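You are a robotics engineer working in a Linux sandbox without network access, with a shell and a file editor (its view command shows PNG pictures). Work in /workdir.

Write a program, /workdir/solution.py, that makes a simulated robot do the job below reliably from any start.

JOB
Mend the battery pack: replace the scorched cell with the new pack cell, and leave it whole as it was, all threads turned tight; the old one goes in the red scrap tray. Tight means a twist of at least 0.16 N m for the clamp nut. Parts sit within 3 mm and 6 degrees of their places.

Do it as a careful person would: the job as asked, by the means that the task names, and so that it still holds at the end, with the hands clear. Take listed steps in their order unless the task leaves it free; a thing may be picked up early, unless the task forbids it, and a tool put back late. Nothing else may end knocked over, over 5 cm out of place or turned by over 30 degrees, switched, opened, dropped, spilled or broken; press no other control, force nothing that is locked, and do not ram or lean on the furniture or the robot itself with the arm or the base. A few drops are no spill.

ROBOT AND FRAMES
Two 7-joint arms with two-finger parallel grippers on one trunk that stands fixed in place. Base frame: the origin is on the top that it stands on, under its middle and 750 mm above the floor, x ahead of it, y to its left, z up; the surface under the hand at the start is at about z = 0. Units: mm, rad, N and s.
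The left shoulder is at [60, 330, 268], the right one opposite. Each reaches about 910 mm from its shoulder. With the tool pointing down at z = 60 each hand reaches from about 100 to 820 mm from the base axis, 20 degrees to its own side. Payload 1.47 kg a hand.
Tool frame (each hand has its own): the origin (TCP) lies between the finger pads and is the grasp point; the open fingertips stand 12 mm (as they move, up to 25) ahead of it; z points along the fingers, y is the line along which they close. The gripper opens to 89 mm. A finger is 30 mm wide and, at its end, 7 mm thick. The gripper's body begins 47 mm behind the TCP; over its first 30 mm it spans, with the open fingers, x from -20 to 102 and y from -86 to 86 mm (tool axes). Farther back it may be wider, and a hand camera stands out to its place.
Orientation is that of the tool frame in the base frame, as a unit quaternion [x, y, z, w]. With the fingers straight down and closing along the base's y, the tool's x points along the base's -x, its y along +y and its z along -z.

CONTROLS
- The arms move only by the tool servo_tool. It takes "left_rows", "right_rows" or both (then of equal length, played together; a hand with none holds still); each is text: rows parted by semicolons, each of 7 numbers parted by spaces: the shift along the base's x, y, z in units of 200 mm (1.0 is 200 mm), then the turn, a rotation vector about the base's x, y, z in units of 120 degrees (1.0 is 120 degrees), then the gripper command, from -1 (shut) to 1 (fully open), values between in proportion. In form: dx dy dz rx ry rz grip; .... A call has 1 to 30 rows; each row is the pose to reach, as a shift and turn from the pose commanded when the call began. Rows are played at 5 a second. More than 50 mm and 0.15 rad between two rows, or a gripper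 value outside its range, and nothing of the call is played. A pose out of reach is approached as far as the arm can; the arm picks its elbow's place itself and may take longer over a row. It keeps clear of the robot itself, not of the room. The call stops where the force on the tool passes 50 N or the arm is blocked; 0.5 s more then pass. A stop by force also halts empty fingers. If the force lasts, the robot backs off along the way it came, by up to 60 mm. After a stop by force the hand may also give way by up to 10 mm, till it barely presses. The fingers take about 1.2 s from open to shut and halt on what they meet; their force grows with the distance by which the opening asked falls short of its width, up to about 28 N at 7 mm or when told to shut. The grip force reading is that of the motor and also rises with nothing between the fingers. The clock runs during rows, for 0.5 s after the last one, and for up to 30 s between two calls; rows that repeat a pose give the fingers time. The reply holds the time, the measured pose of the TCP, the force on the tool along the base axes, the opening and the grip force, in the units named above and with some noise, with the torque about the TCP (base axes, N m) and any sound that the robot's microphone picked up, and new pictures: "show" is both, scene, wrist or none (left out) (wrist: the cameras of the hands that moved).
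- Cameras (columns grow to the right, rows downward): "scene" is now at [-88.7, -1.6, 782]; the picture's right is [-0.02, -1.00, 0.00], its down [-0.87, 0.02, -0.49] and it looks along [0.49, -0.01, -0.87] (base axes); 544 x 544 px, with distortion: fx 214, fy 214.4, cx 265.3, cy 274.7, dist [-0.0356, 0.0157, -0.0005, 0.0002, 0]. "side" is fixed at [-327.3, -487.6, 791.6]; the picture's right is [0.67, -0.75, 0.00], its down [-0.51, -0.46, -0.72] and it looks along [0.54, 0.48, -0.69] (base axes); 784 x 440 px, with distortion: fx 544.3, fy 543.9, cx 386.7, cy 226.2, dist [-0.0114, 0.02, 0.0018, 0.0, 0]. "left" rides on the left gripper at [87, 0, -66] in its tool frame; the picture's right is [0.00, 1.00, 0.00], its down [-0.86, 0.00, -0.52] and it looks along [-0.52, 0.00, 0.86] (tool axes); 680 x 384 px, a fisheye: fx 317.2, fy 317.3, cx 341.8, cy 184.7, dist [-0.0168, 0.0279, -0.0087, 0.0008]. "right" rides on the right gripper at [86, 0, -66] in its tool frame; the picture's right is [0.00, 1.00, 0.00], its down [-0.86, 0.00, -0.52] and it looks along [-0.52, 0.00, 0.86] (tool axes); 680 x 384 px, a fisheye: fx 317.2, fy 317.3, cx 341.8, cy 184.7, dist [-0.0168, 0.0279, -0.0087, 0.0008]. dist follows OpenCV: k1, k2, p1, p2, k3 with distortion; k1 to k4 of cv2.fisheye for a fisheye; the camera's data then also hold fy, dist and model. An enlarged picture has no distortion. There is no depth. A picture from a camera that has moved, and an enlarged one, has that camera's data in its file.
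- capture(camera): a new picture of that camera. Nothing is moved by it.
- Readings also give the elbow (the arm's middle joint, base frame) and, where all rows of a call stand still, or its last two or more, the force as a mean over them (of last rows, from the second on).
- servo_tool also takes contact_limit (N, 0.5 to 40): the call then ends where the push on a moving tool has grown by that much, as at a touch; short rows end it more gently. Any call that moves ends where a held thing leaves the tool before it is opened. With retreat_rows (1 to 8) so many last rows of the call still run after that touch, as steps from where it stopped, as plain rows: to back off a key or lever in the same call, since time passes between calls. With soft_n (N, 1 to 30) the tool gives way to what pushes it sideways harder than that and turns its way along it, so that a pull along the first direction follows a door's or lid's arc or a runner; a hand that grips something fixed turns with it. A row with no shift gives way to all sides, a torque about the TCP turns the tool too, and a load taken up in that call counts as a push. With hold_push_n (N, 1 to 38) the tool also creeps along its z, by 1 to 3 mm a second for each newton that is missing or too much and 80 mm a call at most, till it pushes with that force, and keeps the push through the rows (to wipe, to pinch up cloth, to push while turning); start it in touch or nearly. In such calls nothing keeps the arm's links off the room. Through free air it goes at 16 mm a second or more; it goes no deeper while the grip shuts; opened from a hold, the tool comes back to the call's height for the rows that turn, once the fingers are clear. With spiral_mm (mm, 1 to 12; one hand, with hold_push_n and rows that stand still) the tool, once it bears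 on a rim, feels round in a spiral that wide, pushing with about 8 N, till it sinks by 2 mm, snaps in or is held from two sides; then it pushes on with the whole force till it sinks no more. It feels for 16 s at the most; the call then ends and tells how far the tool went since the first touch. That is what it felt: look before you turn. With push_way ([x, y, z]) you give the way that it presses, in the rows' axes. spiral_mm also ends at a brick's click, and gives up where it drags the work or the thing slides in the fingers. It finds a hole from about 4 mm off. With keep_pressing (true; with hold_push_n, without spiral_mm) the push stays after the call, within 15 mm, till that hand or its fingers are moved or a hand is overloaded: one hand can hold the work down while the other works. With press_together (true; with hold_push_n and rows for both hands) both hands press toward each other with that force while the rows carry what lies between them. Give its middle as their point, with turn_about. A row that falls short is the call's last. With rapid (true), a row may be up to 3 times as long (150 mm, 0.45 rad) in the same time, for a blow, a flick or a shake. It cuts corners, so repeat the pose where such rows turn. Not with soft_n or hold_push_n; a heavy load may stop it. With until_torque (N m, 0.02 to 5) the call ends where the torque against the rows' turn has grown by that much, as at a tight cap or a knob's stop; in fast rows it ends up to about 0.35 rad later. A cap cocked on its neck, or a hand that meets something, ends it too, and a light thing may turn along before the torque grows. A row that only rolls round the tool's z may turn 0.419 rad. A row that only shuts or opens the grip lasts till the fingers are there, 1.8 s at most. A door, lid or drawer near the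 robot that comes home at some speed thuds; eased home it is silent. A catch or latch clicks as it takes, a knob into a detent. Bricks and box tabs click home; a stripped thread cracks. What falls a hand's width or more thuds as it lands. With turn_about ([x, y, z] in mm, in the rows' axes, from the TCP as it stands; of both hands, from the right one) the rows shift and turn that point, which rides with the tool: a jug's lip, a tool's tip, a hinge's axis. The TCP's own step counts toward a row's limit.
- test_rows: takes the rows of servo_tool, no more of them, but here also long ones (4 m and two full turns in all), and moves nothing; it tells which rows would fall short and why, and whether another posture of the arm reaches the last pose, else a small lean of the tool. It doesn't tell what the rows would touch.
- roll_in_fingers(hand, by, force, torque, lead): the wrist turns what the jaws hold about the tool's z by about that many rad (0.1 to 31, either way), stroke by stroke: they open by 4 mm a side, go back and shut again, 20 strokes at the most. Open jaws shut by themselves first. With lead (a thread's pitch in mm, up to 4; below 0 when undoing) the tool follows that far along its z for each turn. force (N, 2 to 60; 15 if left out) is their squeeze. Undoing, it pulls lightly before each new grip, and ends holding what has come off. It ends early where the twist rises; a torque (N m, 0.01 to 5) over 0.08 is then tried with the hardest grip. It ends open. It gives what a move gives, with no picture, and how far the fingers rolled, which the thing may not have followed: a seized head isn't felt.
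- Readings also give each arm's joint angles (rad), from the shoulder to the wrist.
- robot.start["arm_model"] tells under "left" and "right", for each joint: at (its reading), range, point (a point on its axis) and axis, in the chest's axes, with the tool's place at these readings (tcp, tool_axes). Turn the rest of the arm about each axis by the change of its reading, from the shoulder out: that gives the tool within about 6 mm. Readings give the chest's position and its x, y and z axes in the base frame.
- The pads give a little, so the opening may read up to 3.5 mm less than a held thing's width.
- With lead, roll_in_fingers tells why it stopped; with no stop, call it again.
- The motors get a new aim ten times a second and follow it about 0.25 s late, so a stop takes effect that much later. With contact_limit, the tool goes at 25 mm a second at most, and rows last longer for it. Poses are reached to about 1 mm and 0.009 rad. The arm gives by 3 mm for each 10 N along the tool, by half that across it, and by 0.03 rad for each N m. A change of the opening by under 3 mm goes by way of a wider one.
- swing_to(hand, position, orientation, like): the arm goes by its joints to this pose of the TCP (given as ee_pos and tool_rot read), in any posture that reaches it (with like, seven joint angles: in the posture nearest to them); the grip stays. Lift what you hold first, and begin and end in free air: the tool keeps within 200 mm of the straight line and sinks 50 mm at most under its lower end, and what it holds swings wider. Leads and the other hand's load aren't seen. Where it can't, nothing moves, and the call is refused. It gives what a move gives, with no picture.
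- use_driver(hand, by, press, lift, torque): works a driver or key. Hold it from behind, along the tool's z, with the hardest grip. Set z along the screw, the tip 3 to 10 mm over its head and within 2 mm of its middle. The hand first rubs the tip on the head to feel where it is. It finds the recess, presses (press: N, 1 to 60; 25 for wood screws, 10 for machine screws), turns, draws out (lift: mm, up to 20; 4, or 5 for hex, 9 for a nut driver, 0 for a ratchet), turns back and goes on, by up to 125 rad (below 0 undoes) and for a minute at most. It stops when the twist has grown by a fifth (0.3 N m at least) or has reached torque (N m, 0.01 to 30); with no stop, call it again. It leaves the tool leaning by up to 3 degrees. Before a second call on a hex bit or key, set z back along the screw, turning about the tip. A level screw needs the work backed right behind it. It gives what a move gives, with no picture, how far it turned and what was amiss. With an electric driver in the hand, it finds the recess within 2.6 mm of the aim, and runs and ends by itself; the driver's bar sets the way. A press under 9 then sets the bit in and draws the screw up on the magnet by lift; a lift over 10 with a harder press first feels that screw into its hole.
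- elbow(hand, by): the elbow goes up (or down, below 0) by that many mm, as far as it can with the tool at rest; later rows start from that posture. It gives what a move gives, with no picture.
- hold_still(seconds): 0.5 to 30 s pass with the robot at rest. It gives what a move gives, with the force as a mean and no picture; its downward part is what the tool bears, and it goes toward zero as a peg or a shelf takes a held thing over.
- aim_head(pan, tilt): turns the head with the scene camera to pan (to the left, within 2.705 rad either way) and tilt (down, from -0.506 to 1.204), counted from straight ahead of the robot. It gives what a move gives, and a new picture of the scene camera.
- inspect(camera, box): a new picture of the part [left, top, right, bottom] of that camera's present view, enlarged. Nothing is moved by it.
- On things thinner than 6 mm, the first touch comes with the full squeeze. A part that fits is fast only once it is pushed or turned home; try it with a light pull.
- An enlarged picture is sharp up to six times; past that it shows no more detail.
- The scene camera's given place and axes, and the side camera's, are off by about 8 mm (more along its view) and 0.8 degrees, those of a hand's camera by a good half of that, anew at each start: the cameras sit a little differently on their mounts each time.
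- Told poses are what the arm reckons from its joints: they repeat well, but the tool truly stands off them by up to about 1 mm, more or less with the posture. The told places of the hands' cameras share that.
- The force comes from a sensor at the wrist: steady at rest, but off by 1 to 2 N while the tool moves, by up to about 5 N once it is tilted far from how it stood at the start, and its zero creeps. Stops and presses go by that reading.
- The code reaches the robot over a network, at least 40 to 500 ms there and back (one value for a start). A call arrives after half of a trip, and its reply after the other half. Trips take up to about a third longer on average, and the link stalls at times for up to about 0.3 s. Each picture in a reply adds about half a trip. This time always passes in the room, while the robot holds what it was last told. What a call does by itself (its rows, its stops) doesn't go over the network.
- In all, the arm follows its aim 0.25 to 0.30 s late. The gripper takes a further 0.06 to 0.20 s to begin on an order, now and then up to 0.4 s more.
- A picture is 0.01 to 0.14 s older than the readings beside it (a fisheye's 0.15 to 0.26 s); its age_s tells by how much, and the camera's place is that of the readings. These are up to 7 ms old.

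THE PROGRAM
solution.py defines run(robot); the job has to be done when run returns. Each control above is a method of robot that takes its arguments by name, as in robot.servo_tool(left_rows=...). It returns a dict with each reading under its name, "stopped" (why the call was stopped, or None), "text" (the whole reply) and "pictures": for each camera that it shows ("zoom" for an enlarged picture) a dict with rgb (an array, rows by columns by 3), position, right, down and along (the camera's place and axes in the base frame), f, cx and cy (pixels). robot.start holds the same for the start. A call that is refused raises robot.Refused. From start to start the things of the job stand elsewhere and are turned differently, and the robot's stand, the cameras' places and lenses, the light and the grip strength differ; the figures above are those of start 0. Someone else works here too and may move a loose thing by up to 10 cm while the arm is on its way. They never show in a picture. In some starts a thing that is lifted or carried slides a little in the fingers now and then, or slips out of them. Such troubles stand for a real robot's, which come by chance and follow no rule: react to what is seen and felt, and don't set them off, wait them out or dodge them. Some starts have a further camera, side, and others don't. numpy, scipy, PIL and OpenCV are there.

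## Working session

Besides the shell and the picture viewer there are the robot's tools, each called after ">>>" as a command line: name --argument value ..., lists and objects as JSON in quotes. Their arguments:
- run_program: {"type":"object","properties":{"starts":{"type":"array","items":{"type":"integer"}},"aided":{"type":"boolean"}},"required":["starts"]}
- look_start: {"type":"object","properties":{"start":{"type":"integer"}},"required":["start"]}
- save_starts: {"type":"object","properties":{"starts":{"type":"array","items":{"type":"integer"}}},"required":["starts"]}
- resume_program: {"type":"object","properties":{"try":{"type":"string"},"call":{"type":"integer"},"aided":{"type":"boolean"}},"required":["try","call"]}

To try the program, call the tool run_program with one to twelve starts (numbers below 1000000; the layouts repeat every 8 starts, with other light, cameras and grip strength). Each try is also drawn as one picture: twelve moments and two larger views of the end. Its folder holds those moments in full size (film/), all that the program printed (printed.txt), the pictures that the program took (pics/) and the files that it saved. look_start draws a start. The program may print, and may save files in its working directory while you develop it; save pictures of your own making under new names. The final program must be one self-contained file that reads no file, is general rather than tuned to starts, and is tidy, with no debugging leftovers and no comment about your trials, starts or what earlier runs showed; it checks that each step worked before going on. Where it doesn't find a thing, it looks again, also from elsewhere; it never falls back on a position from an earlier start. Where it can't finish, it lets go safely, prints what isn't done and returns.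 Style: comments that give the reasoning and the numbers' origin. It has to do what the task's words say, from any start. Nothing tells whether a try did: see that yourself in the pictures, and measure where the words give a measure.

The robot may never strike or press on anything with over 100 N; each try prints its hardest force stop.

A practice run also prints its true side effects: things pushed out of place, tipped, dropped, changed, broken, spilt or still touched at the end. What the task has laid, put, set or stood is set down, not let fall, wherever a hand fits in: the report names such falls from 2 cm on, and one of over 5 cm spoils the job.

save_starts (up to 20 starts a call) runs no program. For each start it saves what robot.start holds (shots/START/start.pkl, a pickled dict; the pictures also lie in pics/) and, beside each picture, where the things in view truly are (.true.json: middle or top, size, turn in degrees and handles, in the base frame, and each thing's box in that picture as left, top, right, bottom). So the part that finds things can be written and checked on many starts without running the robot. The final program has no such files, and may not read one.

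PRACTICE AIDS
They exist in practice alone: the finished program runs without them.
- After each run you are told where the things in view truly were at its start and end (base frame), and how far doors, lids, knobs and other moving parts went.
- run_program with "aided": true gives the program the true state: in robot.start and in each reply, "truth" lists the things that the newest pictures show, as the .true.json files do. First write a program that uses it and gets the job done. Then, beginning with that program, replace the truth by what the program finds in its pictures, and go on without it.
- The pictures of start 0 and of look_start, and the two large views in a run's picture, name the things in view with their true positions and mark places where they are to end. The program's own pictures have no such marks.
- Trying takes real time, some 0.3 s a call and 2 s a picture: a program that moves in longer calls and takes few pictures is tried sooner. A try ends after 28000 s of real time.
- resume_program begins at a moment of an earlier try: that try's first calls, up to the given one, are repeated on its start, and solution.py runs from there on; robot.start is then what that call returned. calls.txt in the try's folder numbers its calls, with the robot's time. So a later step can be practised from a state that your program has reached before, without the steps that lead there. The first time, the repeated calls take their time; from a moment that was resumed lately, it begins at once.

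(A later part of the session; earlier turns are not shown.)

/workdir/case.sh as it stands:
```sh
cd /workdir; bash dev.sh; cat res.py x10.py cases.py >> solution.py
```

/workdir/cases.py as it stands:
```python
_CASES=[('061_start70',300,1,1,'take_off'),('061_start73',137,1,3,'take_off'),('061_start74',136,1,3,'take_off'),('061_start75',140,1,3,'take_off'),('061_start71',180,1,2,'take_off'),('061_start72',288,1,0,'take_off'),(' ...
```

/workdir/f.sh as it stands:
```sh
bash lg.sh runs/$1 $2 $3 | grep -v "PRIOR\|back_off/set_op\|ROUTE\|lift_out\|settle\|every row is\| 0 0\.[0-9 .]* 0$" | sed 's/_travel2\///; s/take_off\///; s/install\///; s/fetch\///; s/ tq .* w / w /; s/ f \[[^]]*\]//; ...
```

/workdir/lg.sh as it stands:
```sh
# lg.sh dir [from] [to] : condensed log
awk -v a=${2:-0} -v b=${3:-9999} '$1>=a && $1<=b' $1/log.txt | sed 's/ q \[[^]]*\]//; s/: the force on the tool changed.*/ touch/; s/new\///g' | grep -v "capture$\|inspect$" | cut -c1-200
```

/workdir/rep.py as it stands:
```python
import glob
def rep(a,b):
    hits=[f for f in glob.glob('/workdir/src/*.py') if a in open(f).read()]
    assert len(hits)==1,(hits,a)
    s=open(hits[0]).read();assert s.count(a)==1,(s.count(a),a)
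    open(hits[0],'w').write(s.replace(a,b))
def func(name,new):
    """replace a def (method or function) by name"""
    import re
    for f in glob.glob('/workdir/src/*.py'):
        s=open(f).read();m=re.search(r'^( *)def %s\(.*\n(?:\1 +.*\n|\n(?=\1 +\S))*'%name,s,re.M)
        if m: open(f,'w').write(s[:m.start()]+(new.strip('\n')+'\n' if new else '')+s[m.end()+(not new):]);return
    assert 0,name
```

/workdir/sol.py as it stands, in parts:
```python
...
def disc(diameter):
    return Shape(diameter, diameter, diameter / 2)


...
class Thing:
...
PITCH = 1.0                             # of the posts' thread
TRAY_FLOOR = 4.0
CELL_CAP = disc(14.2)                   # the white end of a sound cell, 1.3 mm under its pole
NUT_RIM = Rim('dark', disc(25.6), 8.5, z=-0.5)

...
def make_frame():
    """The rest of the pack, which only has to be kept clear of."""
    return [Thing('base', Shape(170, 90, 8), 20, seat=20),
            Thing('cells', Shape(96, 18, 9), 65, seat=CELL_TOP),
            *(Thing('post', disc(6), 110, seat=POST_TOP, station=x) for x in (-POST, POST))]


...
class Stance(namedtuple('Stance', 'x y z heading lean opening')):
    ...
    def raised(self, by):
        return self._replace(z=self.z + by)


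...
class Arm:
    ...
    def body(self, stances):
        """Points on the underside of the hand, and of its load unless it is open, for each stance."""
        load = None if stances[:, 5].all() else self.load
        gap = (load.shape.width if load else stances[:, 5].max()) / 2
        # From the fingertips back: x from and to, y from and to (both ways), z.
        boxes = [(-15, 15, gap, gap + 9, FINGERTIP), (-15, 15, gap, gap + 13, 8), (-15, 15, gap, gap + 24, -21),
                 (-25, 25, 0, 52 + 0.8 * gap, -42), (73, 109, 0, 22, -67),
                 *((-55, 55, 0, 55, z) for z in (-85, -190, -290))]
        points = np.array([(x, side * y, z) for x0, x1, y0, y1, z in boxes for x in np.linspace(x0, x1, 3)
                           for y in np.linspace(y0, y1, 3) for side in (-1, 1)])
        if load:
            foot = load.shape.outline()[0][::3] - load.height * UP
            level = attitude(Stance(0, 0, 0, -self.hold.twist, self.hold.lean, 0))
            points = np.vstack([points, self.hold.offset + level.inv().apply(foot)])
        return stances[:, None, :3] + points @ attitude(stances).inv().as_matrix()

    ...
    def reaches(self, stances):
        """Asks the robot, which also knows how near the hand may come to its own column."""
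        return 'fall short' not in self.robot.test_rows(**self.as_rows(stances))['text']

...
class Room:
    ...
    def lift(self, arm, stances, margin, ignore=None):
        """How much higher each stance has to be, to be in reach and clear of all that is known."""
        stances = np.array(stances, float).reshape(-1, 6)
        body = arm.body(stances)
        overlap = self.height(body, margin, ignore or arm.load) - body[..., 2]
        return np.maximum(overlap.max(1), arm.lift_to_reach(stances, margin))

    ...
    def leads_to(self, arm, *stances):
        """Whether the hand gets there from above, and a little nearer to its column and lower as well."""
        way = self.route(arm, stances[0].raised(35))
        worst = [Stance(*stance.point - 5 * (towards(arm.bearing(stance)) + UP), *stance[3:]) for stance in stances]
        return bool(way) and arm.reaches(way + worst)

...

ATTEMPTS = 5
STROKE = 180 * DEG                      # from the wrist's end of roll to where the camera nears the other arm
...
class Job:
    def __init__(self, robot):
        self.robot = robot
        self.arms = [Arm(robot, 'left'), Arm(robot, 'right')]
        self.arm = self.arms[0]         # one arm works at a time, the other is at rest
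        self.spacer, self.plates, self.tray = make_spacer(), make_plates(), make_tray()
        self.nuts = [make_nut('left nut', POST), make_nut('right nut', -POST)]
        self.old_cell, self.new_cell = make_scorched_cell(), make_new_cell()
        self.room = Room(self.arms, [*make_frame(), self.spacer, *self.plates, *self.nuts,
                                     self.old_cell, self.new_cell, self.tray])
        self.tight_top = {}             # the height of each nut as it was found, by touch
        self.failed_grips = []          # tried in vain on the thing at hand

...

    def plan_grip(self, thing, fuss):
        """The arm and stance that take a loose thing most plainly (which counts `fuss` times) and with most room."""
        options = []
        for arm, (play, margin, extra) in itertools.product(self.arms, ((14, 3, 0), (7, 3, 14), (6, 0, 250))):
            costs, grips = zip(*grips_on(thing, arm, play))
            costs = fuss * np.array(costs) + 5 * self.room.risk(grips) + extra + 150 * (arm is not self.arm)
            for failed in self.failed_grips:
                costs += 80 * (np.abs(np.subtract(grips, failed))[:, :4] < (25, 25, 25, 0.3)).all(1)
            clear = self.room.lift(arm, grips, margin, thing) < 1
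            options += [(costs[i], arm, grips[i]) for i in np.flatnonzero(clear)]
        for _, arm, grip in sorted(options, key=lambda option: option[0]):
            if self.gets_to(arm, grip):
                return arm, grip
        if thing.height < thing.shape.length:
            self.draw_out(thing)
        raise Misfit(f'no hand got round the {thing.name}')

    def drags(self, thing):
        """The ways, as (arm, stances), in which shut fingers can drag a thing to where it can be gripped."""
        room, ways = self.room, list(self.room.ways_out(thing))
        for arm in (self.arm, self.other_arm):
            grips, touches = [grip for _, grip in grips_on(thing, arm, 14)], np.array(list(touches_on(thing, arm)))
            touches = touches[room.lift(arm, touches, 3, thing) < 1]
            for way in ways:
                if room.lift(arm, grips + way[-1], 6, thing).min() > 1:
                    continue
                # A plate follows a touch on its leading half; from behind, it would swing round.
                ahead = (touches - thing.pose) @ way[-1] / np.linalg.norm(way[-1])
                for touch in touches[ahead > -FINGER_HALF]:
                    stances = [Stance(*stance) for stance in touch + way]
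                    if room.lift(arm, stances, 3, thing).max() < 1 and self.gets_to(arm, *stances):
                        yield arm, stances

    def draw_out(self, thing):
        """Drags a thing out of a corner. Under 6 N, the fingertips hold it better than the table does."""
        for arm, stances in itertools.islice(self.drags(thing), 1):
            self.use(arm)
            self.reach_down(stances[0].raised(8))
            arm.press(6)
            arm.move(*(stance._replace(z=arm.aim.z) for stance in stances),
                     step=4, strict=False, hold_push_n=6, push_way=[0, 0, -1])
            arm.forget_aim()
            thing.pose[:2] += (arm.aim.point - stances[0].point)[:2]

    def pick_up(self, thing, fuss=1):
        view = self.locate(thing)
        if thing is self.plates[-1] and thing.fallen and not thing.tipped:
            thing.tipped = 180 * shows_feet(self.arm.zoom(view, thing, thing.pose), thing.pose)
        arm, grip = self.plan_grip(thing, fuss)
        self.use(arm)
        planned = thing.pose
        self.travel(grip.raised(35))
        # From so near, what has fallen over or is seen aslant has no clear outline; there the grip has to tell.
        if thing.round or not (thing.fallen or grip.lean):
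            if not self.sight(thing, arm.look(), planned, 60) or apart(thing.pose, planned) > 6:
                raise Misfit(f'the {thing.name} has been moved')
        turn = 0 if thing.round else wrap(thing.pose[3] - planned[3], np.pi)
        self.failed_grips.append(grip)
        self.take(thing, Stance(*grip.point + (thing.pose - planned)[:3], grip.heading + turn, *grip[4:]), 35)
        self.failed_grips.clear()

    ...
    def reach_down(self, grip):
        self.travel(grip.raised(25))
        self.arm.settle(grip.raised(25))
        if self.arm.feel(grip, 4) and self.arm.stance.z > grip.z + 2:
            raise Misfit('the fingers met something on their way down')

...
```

```bash
cd /workdir && F='s/go\///; s/take_off\///; s/install\///; s/ tq [^ ]*//; s/pick_up\///; s/ g [0-9.]*//'; grep -v "capture$\|inspect$\|every row" runs/063_start74/log.txt | awk '$1>=12 && $1<=28' | sed "$F" | cut -c1-190; echo; bash lg.sh runs/064_start75 8 48 | sed "$F" | grep -v "every row\|ROUTE\|settle\|back_off\|lookouts" | cut -c1-150; echo; bash lg.sh runs/062_start73 12 126 | sed "$F" | grep -v "every row\|ROUTE\|settle\|back_off\|lookouts\|lift_out\|PRIOR\|reach_down/travel\|use/" | cut -c1-130
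```

```text
12 t380 SIGHT lid [201.12 -31.74 10. 87.51 0. ] 0.77 0.77 0.77 0.76 ERR [ 0.12 -1.74 -11. ] 0.5 tilt 176
13 t380 ROUTE [201. -32. 159. 87. 0.] [ 241. -315. 256. 44. 0.] [ 280. -478. 400. 0. 0.]
14 t388 plan_grip/draw_out/drags/gets_to/travel r [ 280.1 -479. 399.9] f [-0.25 -0.53 0.2 ] w 60.1 q [-0.02 -0.73 -0.33 2.12 -0.22 1.73 -0.3 ]  
14 t388 ROUTE [280. 478. 400. 0. 0.] [240. 328. 235. -76. 0.] [ 200. -62. 161. -152. 0.]
16 t390 plan_grip/draw_out/use/travel r [ 280.1 -478.8 399.8] f [-0.01 -0.16 0.02] w 60.1 q [-0.02 -0.73 -0.33 2.12 -0.22 1.73 -0.3 ]  
16 t390 ROUTE [280. 478. 400. 0. 0.] [209. 254. 294. -48. 0.] [138. 30. 187. -96. 0.]
17 t395 plan_grip/draw_out/use/travel l [138.1 30.6 187.1] f [-0.27 -0.44 -0.19] w 53.6 q [ 0.99 -0.54 0.31 2.64 0.18 1.03 -0.5 ]  
19 t395 SIGHT protection board [137.07 31.6 97. 84.63 0. ] 1.00 1.00 1.00 0.93 ERR [-0.93 1.6 -3. ] -0.4 tilt 0
19 t395 ROUTE [138. 30. 187. -96. 0.] [ 169. -16. 153. -124. 0.] [ 200. -62. 153. -152. 0.]
20 t399 plan_grip/draw_out/reach_down/travel l [200.1 -61.9 68. ] f [-0.8 0.2 -0.2] w 0.0 q [ 1.02 0.11 0.2 2.43 -0.04 0.61 -1.41]  
21 t401 plan_grip/draw_out/reach_down/settle l [200.1 -61.8 68.2] f [-0.62 0.18 0.07] w 0.0 q [ 1.02 0.11 0.2 2.43 -0.04 0.61 -1.41]  
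22 t403 plan_grip/draw_out/reach_down/feel l [200.1 -61.6 43.1] f [-0.4 0.2 0. ] w 0.0 q [ 1.02 0.18 0.2 2.44 -0.07 0.53 -1.39]  
23 t406 plan_grip/draw_out/press l [200. -62. 30.3] f [-0.78 1.02 2.67] w 0.0 q [ 1.03 0.21 0.19 2.44 -0.09 0.49 -1.37]  
24 t413 plan_grip/draw_out l [ 195.4 -170.4 30. ] f [-0.3 2.1 5.4] w 0.0 q [ 1.11 0.47 0.2 2.05 -0.15 0.63 -1.25]  
25 t416 plan_grip/draw_out l [ 164.8 -181.3 30. ] f [-0.3 0. 6.4] w 0.0 q [ 1.16 0.48 0.21 2.04 -0.16 0.63 -1.18]  
25 t416 ## Trying again: no hand got round the lid
26 t418 back_off l [ 164.8 -180.2 67.8] f [-0.7 0.4 0.2] w 0.0 q [ 1.14 0.4 0.24 2.03 -0.14 0.73 -1.2 ]  
26 t418 ROUTE [ 165. -181. 164. -152. 0.] [192. 149. 235. -76. 0.] [280. 478. 400. 0. 0.]
27 t420 locate/lookouts/use/travel l [ 164.3 -179.9 122.1] f [-0.3 0.2 0. ] w 0.0 q [ 1.12 0.3 0.27 1.99 -0.1 0.86 -1.22]  
27 t420 ## Trying again: the left arm did not get where it was sent
28 t421 back_off l [ 164.9 -179.7 123. ] f [-0.6 0.3 0.1] w 59.6 q [ 1.12 0.3 0.27 1.99 -0.1 0.87 -1.22]  
28 t421 ROUTE [ 165. -180. 164. -152. -0.] [192. 149. 262. -76. 0.] [280. 478. 400. 0. 0.]

8 t365 SIGHT lid [181.3 -97.24 10. 95.47 0. ] 0.78 0.78 0.82 0.78 ERR [ 0.3 -0.24 0. ] -0.5 tilt 180
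11 t367 SIGHT lid [181.26 -97.3 10. 95.43 0. ] 0.77 0.77 0.77 0.72 ERR [ 0.26 -0.3 0. ] -0.6 tilt 180
14 t374 plan_grip/draw_out/reach_down/travel r [178.5 -67.7 71.4] f [ 0.2 0.1 -0.4] w 0.0  
16 t378 plan_grip/draw_out/reach_down/feel r [178.3 -68.1 51.7] f [0.1 0.1 1. ] w 0.0 stopped in row 9 (right hand) touch
16 t378 ## Trying again: the fingers met something on their way down
20 t384 SIGHT lid [181.26 -97.27 10. 95.47 0. ] 0.78 0.78 0.77 0.75 ERR [ 0.26 -0.27 0. ] -0.5 tilt 180
23 t390 plan_grip/draw_out/reach_down/travel r [178.5 -67.3 71.1] f [ 0.1 -0.1 0.3] w 0.0  
25 t394 plan_grip/draw_out/reach_down/feel r [179. -67.6 52. ] f [ 0.1 -0.3 1. ] w 0.0 stopped in row 9 (right hand) touch
25 t394 ## Trying again: the fingers met something on their way down
29 t400 SIGHT lid [181.31 -97.38 10. 95.5 0. ] 0.75 0.75 0.76 0.75 ERR [ 0.31 -0.38 0. ] -0.5 tilt 180
32 t406 plan_grip/draw_out/reach_down/travel r [177.9 -67.2 70.9] f [0. 0.1 0.1] w 0.0  
35 t411 plan_grip/draw_out/reach_down/feel r [178.3 -67.2 51.5] f [ 0.6 -0.5 1.1] w 0.0 stopped in row 9 (right hand) touch
35 t411 ## Trying again: the fingers met something on their way down
39 t417 SIGHT lid [181.45 -97.38 10. 95.44 0. ] 0.79 0.79 0.76 0.77 ERR [ 0.45 -0.38 0. ] -0.6 tilt 180
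42 t422 plan_grip/draw_out/reach_down/travel r [193.4 -43.8 70.9] f [ 0.4 0.2 -0.1] w 0.0  
44 t426 plan_grip/draw_out/reach_down/feel r [193.9 -43.8 46.1] f [0.2 0.2 0. ] w 0.0  
45 t429 plan_grip/draw_out/press r [194.5 -42.7 34.3] f [ 0.24 -0.68 3.12] w 0.0  
46 t436 plan_grip/draw_out r [193.1 63.9 33.9] f [ 0.2 -2.2 7. ] w 0.0  
47 t442 plan_grip/draw_out r [192.6 176.8 33.5] f [ 0.2 -2.5 7.3] w 0.0  
48 t446 plan_grip/draw_out r [193.2 225.3 33.4] f [ 0.34 -1.79 6.28] w 0.0  
48 t446 ## Trying again: no hand got round the lid
48 t446 ## it did not work in 5 attempts

13 t389 SIGHT lid [198.54 -60.17 12.6 90.42 2.46] 0.43 0.71 0.60 0.71 0.44 ERR [ 0.54 -0.17 -9.4 ] 0.4 tilt 161
19 t400 plan_grip/draw_out/reach_down/feel r [199.1 -59.6 45.5] f [ 0. 0.3 -0.1] w 0.0  
20 t402 plan_grip/draw_out/press r [200.1 -59.4 37. ] f [ 0.57 -0.36 3.8 ] w 0.0  
21 t408 plan_grip/draw_out r [ 169.2 -120.6 30.1] f [ 1.8 -0.4 5.8] w 0.0  
21 t408 ## Trying again: no hand got round the lid
25 t412 SIGHT lid [ 172.24 -108.53 10. 67.8 0. ] 0.79 0.79 0.04 0.75 ERR [ 0.24 -0.53 0. ] -0.2 tilt 180
26 t416 locate/travel r [ 172.3 -108.5 100.3] f [0.01 0.41 0.1 ] w 55.9  
28 t416 SIGHT lid [ 171.97 -108.57 10. 68. 0. ] 0.80 0.81 0.81 0.81 ERR [-0.03 -0.57 0. ] -0.0 tilt 180
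31 t420 travel r [ 172.3 -109. 61.8] f [0.17 0.58 0.03] w 54.0  
34 t427 take/reach_down/feel r [ 172.4 -108.4 26.8] f [0. 0.2 0.2] w 54.0  
35 t428 take/grasp/set_opening r [ 172.4 -108.4 27. ] f [-0.1 0.18 0.59] w 40.0  
40 t442 park/set_down/travel r [ 503.9 -533.5 62.6] f [-0.1 0.2 -0.7] w 40.0  
41 t444 park/set_down/travel r [ 504. -533.7 62.4] f [-0.11 0.08 -0.46] w 40.0  
43 t444 HOLD lid [-0.56 0.13 19.44] [0.2 1.75] 0.48 0.65 0.44 0.33 0.59 ERR [-0.15 0.78 -3.04] -0.3 tilt 180
44 t446 park/set_down r [ 504. -533.3 54.8] f [ 0.1 0. -0.3] w 40.0  
45 t450 park/set_down/feel r [ 504.9 -533.5 29.1] f [0.1 0.5 0.9] w 40.0 stopped in row 16 (right hand) touch
46 t452 park/set_down/release/set_opening r [ 504.6 -533.6 29. ] f [0. 0.2 0.2] w 48.0  
47 t454 park/set_down r [ 504. -533.5 59.5] f [-0.1 0.2 -0.1] w 48.0  
52 t456 SIGHT lid [ 504.43 -534.72 10. 269.53 -0. ] 0.64 0.87 0.86 0.87 0.87 ERR [ 0.43 -0.72 0. ] -0.5 tilt 180
54 t456 SIGHT lid 0 0.16 0.35 0.01 0.15 0.12 0
54 t456 ## OK
57 t462 SIGHT lid [ 504.66 -534.36 10. 269.53 -0. ] 0.74 0.85 0.84 0.84 0.85 ERR [ 0.66 -0.36 0. ] -0.5 tilt 180
60 t467 fetch/travel r [ 503.6 -534.4 60.9] f [ 0.2 0.1 -0.12] w 54.0  
64 t474 fetch/take/reach_down/feel r [ 505.2 -534.4 25.9] f [ 0.2 -0.1 0.2] w 54.0  
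65 t477 fetch/take/grasp/set_opening r [ 505.1 -534.5 26.1] f [0.11 0. 0.26] w 40.0  
69 t490 fetch/turn_over/travel r [230.5 110.8 340.1] f [ 0.2 0.1 -0.5] w 40.0  
70 t491 fetch/turn_over/travel r [230.3 110. 339.9] f [-0.05 0.06 -0.5 ] w 40.0  
73 t503 fetch/turn_over l [247.5 150. 474.8] f [ 0.1 0.2 -0.1] w 40.0  
74 t505 fetch/turn_over l [237.9 128.3 474.4] f [ 0.11 0.1 -0.4 ] w 40.0  
75 t510 fetch/turn_over/feel l [237.9 128.2 418.8] f [ 0.1 0. -0.3] w 40.0  
76 t512 fetch/turn_over/set_opening l [238.1 128.4 419.1] f [ 0.47 0.83 -0.33] w 10.0  
77 t514 fetch/turn_over/set_opening r [229.4 109.8 339.9] f [-0.28 -1.83 -0.3 ] w 65.2  
78 t520 fetch/turn_over l [237.5 128.7 418.9] f [ 0.1 0.1 -0.3] w 10.0  
79 t521 fetch/turn_over r [229.4 108.8 340.3] f [ 0. -1.4 -0.1] w 65.2  
80 t523 fetch/turn_over/set_opening r [229.5 108.8 340.2] f [ 0.06 -1.41 -0.04] w 40.0  
81 t525 fetch/turn_over/set_opening l [237.5 128.7 418.9] f [ 0.03 0.1 -0.5 ] w 39.6  
82 t528 fetch/turn_over l [279.7 478.8 399.3] f [ 0. 0.1 -0.3] w 59.5  
83 t532 fetch/turn_over r [229. 109.3 340.6] f [-0.2 -0.2 -0.3] w 40.0  
85 t540 fetch/park/set_down/travel r [ 503.4 -534.5 93.8] f [-0.1 -0.1 -0.2] w 40.0  
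86 t541 fetch/park/set_down/travel r [ 503.3 -534.2 61.4] f [ 0. 0.1 -0.4] w 40.0  
88 t541 HOLD lid [-0.04 0.02 15.73] [0.06 0. ] 0.81 0.92 0.83 0.82 0.49 ERR [ 0.35 -0.27 -0.33] -0.3 tilt 0
89 t544 fetch/park/set_down r [ 503.6 -534.5 50.7] f [-0.1 0. -0.6] w 40.0  
90 t548 fetch/park/set_down/feel r [ 504.2 -534.5 25.8] f [-0.1 -0.1 0.4] w 40.0 stopped in row 15 (right hand) touch
91 t550 fetch/park/set_down/release/set_opening r [ 503.6 -534.3 25.9] f [-0.2 -0.1 0. ] w 48.0  
92 t551 fetch/park/set_down r [ 503.5 -534.6 55.7] f [ 0. -0.3 -0.5] w 48.0  
96 t560 SIGHT protection board [130.99 43.96 97. 97.05 0. ] 0.94 0.94 0.97 0.95 ERR [-0.01 -0.04 -3. ] 0.1 tilt 0
99 t568 SIGHT lid [ 502.74 -534.24 10. 269. -0. ] 0.99 0.99 0.99 1.00 ERR [-0.26 -0.24 0. ] 0.0 tilt 0
102 t573 fetch/travel r [ 502.1 -534.1 61.3] f [ 0.06 -0.23 -0.26] w 53.5  
106 t580 fetch/take/reach_down/feel r [ 502.9 -534. 25.9] f [-0.1 0.2 0. ] w 53.5  
107 t582 fetch/take/grasp/set_opening r [ 502.8 -534. 26. ] f [0.04 0.14 0.04] w 0.0  
107 t582 ## Trying again: the fingers did not close on the lid
111 t586 SIGHT lid [ 429.37 -579.72 10. 270.08 -0. ] 0.49 0.93 0.94 ERR [ 0.37 -0.72 0. ] 0.1 tilt 0
112 t591 fetch/locate/travel r [ 429.5 -579.5 99.4] f [-0.2 0.1 -0.1] w 55.6  
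114 t591 SIGHT lid [ 429.23 -579.27 10. 270.06 -0. ] 0.99 0.99 0.98 0.99 ERR [ 0.23 -0.27 0. ] 0.1 tilt 0
117 t595 fetch/travel r [ 428.8 -578.8 60.6] f [-0.02 0.13 -0.19] w 53.5  
120 t602 fetch/take/reach_down/feel r [ 429.1 -579.5 25.8] f [-0.3 0.1 -0.1] w 53.5  
121 t604 fetch/take/grasp/set_opening r [ 428.9 -579.5 26. ] f [-0.19 0.13 0.17] w 40.0  
125 t617 insert/bring_over/travel r [132.9 29.8 159.3] f [-0.4 -0.2 -0.3] w 40.0  
126 t618 insert/bring_over/travel r [131.2 45.1 159.5] f [-0.06 0.26 -0.5 ] w 40.0  
```

```bash
cd /workdir && python3 - <<'E'
from rep import *
rep('''        points = np.array([(x, side * y, z) for x0, x1, y0, y1, z in boxes for x in np.linspace(x0, x1, 3)
                           for y in np.linspace(y0, y1, 3) for side in (-1, 1)])
''','''        points = np.array([(x, side * y, z) for x0, x1, y0, y1, z in boxes for side in (-1, 1)
                           for x in np.linspace(x0, x1, int((x1 - x0) / MESH) + 2)
                           for y in np.linspace(y0, y1, int((y1 - y0) / MESH) + 2)])
''')
rep('''TRAY_FLOOR = 4.0
''','''TRAY_FLOOR = 4.0
MESH = 16.0                             # the hand is tested for room at points so far apart; a post counts as that thick
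''')
rep("Thing('post', disc(6), 110","Thing('post', disc(MESH), 110")
rep('''        """Whether the hand gets there from above, and a little nearer to its column and lower as well."""''',
'''        """Whether the hand gets down to these stances, with 5 mm to spare towards its column, and up again."""''')
rep("arm.reaches(way + worst)","arm.reaches(way + worst + [stances[-1].raised(180)])")
rep("ATTEMPTS = 5","ATTEMPTS = 7")
rep('''            for failed in self.failed_grips:
                costs += 80 * (np.abs(np.subtract(grips, failed))[:, :4] < (25, 25, 25, 0.3)).all(1)
''','''            costs += 80 * self.times_tried(grips)
''')
rep('''    def plan_grip(self, thing, fuss):''','''    def times_tried(self, stances):
        gaps = np.abs(np.reshape(stances, (-1, 1, 6)) - np.reshape(self.tried, (-1, 6)))
        return (gaps[..., :4] < (25, 25, 25, 0.3)).all(2).sum(1)

    def plan_grip(self, thing, fuss):''')
rep("        self.failed_grips = []          # tried in vain on the thing at hand","        self.tried = []                 # grips and touches on the thing at hand that have not got it")
rep("self.failed_grips.append(grip)","self.tried.append(grip)")
rep("self.failed_grips.clear()","self.tried.clear()")
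rep("touches = touches[room.lift(arm, touches, 3, thing) < 1]","touches = touches[(room.lift(arm, touches, 3, thing) < 1) & (self.times_tried(touches) == 0)]")
rep('''            self.reach_down(stances[0].raised(8))
''','''            self.tried.append(stances[0])
            self.reach_down(stances[0].raised(8))
''')
E
bash case.sh; python3 t32.py
```

```text
053_start84 bus bar [ 100.7 -317.1] foot 218.2 ('drag', 'l head 68 lean -30 off 70 by [-9. 59.] [0. 0.]') 3s
061_start70 pressure pad [206.8  -4.9] foot 223.10000000000002 ('drag', 'r head -91 lean 15 off 10 by [  -4. -120.] [-30.   1.]') 1s
061_start73 lid [196.8 -60.7] foot 219.0 ('drag', 'r head 180 lean 0 off 0 by [  0. -60.] [-30.  -0.]') 1s
061_start74 lid [201.  -31.6] foot 220.60000000000002 ('drag', 'l head -152 lean 0 off 30 by [  -5. -120.] [-30.   1.]') 2s
061_start75 lid [181.5 -97.3] foot 206.8 ('drag', 'l head 65 lean 0 off 0 by [ -0. -90.] [-30.   0.]') 2s
061_start72 bus bar [ 217. -201.] foot 223.5 ('ok', 'l lean -10 off 36') 0s
048_start70 pressure pad [193.  -5.] foot 223.10000000000002 ('drag', 'r head 134 lean 0 off 0 by [  0. -30.] [0. 0.]') 1s
053_start79 bus bar [200. -67.] foot 220.0 ('drag', 'r head 96 lean 0 off 64 by [-16. 149.] [0. 0.]') 1s
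053_start84 lid [104. -69.] foot 218.2 ('drag', 'r head 94 lean 0 off 66 by [0. 0.] [  4. -60.]') 1s
053_start84 bus bar [ 300. -207.] foot 218.2 ('drag', 'r head 89 lean 55 off 24 by [0. 0.] [  0. -60.]') 1s
053_start84 pressure pad [207.   0.] foot 218.2 ('drag', 'r head -90 lean 15 off 30 by [   0. -120.] [-30.   0.]') 1s
053_start84 pressure pad [207.  47.] foot 218.2 ('drag', 'l head -89 lean 0 off 52 by [   0. -180.] [-30.   0.]') 2s
053_start84 bus bar [211.  47.] foot 218.2 ('FAIL', '') 2s
053_start84 bus bar [211. -20.] foot 218.2 ('drag', 'l head 59 lean 30 off 10 by [  0. -60.] [-30.   0.]') 1s
053_start83 protection board [180.   0.] foot 209.2 ('drag', 'r head 89 lean 0 off 0 by [  0. 180.] [0. 0.]') 1s
053_start83 lid [179. -10.] foot 209.2 ('drag', 'r head 180 lean 15 off 0 by [  0. 180.] [-30.   0.]') 1s
```

```bash
cd /workdir && ls && wc -l src/*.py && cat build.sh dev.sh case.sh && cat cases.py
```

```text
__pycache__
a1.py
build.sh
case.sh
cases.py
col.py
dbg.py
dev.sh
e.py
e1.py
e2.py
f.sh
fix.pkl
fix5.pkl
geo.py
inj.py
inj2.py
kin.py
lg.sh
lib0.py
m.png
m2.png
meas.py
mkinj.sh
mont.py
off.py
ortho.py
pics
plans.py
pr.sh
pri.py
qplot.py
qs.py
rep.py
res.py
runs
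shots
sol.py
solution.py
src
src_bak30
src_bak38
src_bak39
src_bak41
src_bak42
src_bak44
src_bak46
src_bak53
src_bak61
start0
summ.py
t1.py
t10.py
t11.py
t12.py
t13.py
t14.py
t15.py
t16.py
t17.py
t18.py
t19.py
t1b.py
t2.py
t20.py
t21.py
t22.py
t23.py
t24.py
t25.py
t26.py
t27.py
t28.py
t29.py
t3.py
t31.py
t32.py
t33.py
t34.py
t4.py
t5.py
t6.py
t7.py
t8.py
t9.py
x1.py
x10.py
x11.py
x2.py
x3.py
x4.py
x5.py
x6.py
x7.py
x8.py
x9.py
  221 src/a_parts.py
  272 src/b_sight.py
  235 src/c_arm.py
  133 src/d_room.py
  797 src/e_job.py
 1658 total
cd /workdir; cat src/*.py > ${1:-sol.py}
cd /workdir; bash build.sh; cat sol.py dbg.py > solution.py; python3 -m pyflakes sol.py 2>/dev/null; python3 -c "import sol"
cd /workdir; bash dev.sh; cat res.py x10.py cases.py >> solution.py
_CASES=[('061_start70',300,1,1,'take_off'),('061_start73',137,1,3,'take_off'),('061_start74',136,1,3,'take_off'),('061_start75',140,1,3,'take_off'),('061_start71',180,1,2,'take_off'),('061_start72',288,1,0,'take_off'),('061_start77',344,1,0,'take_off')]
```

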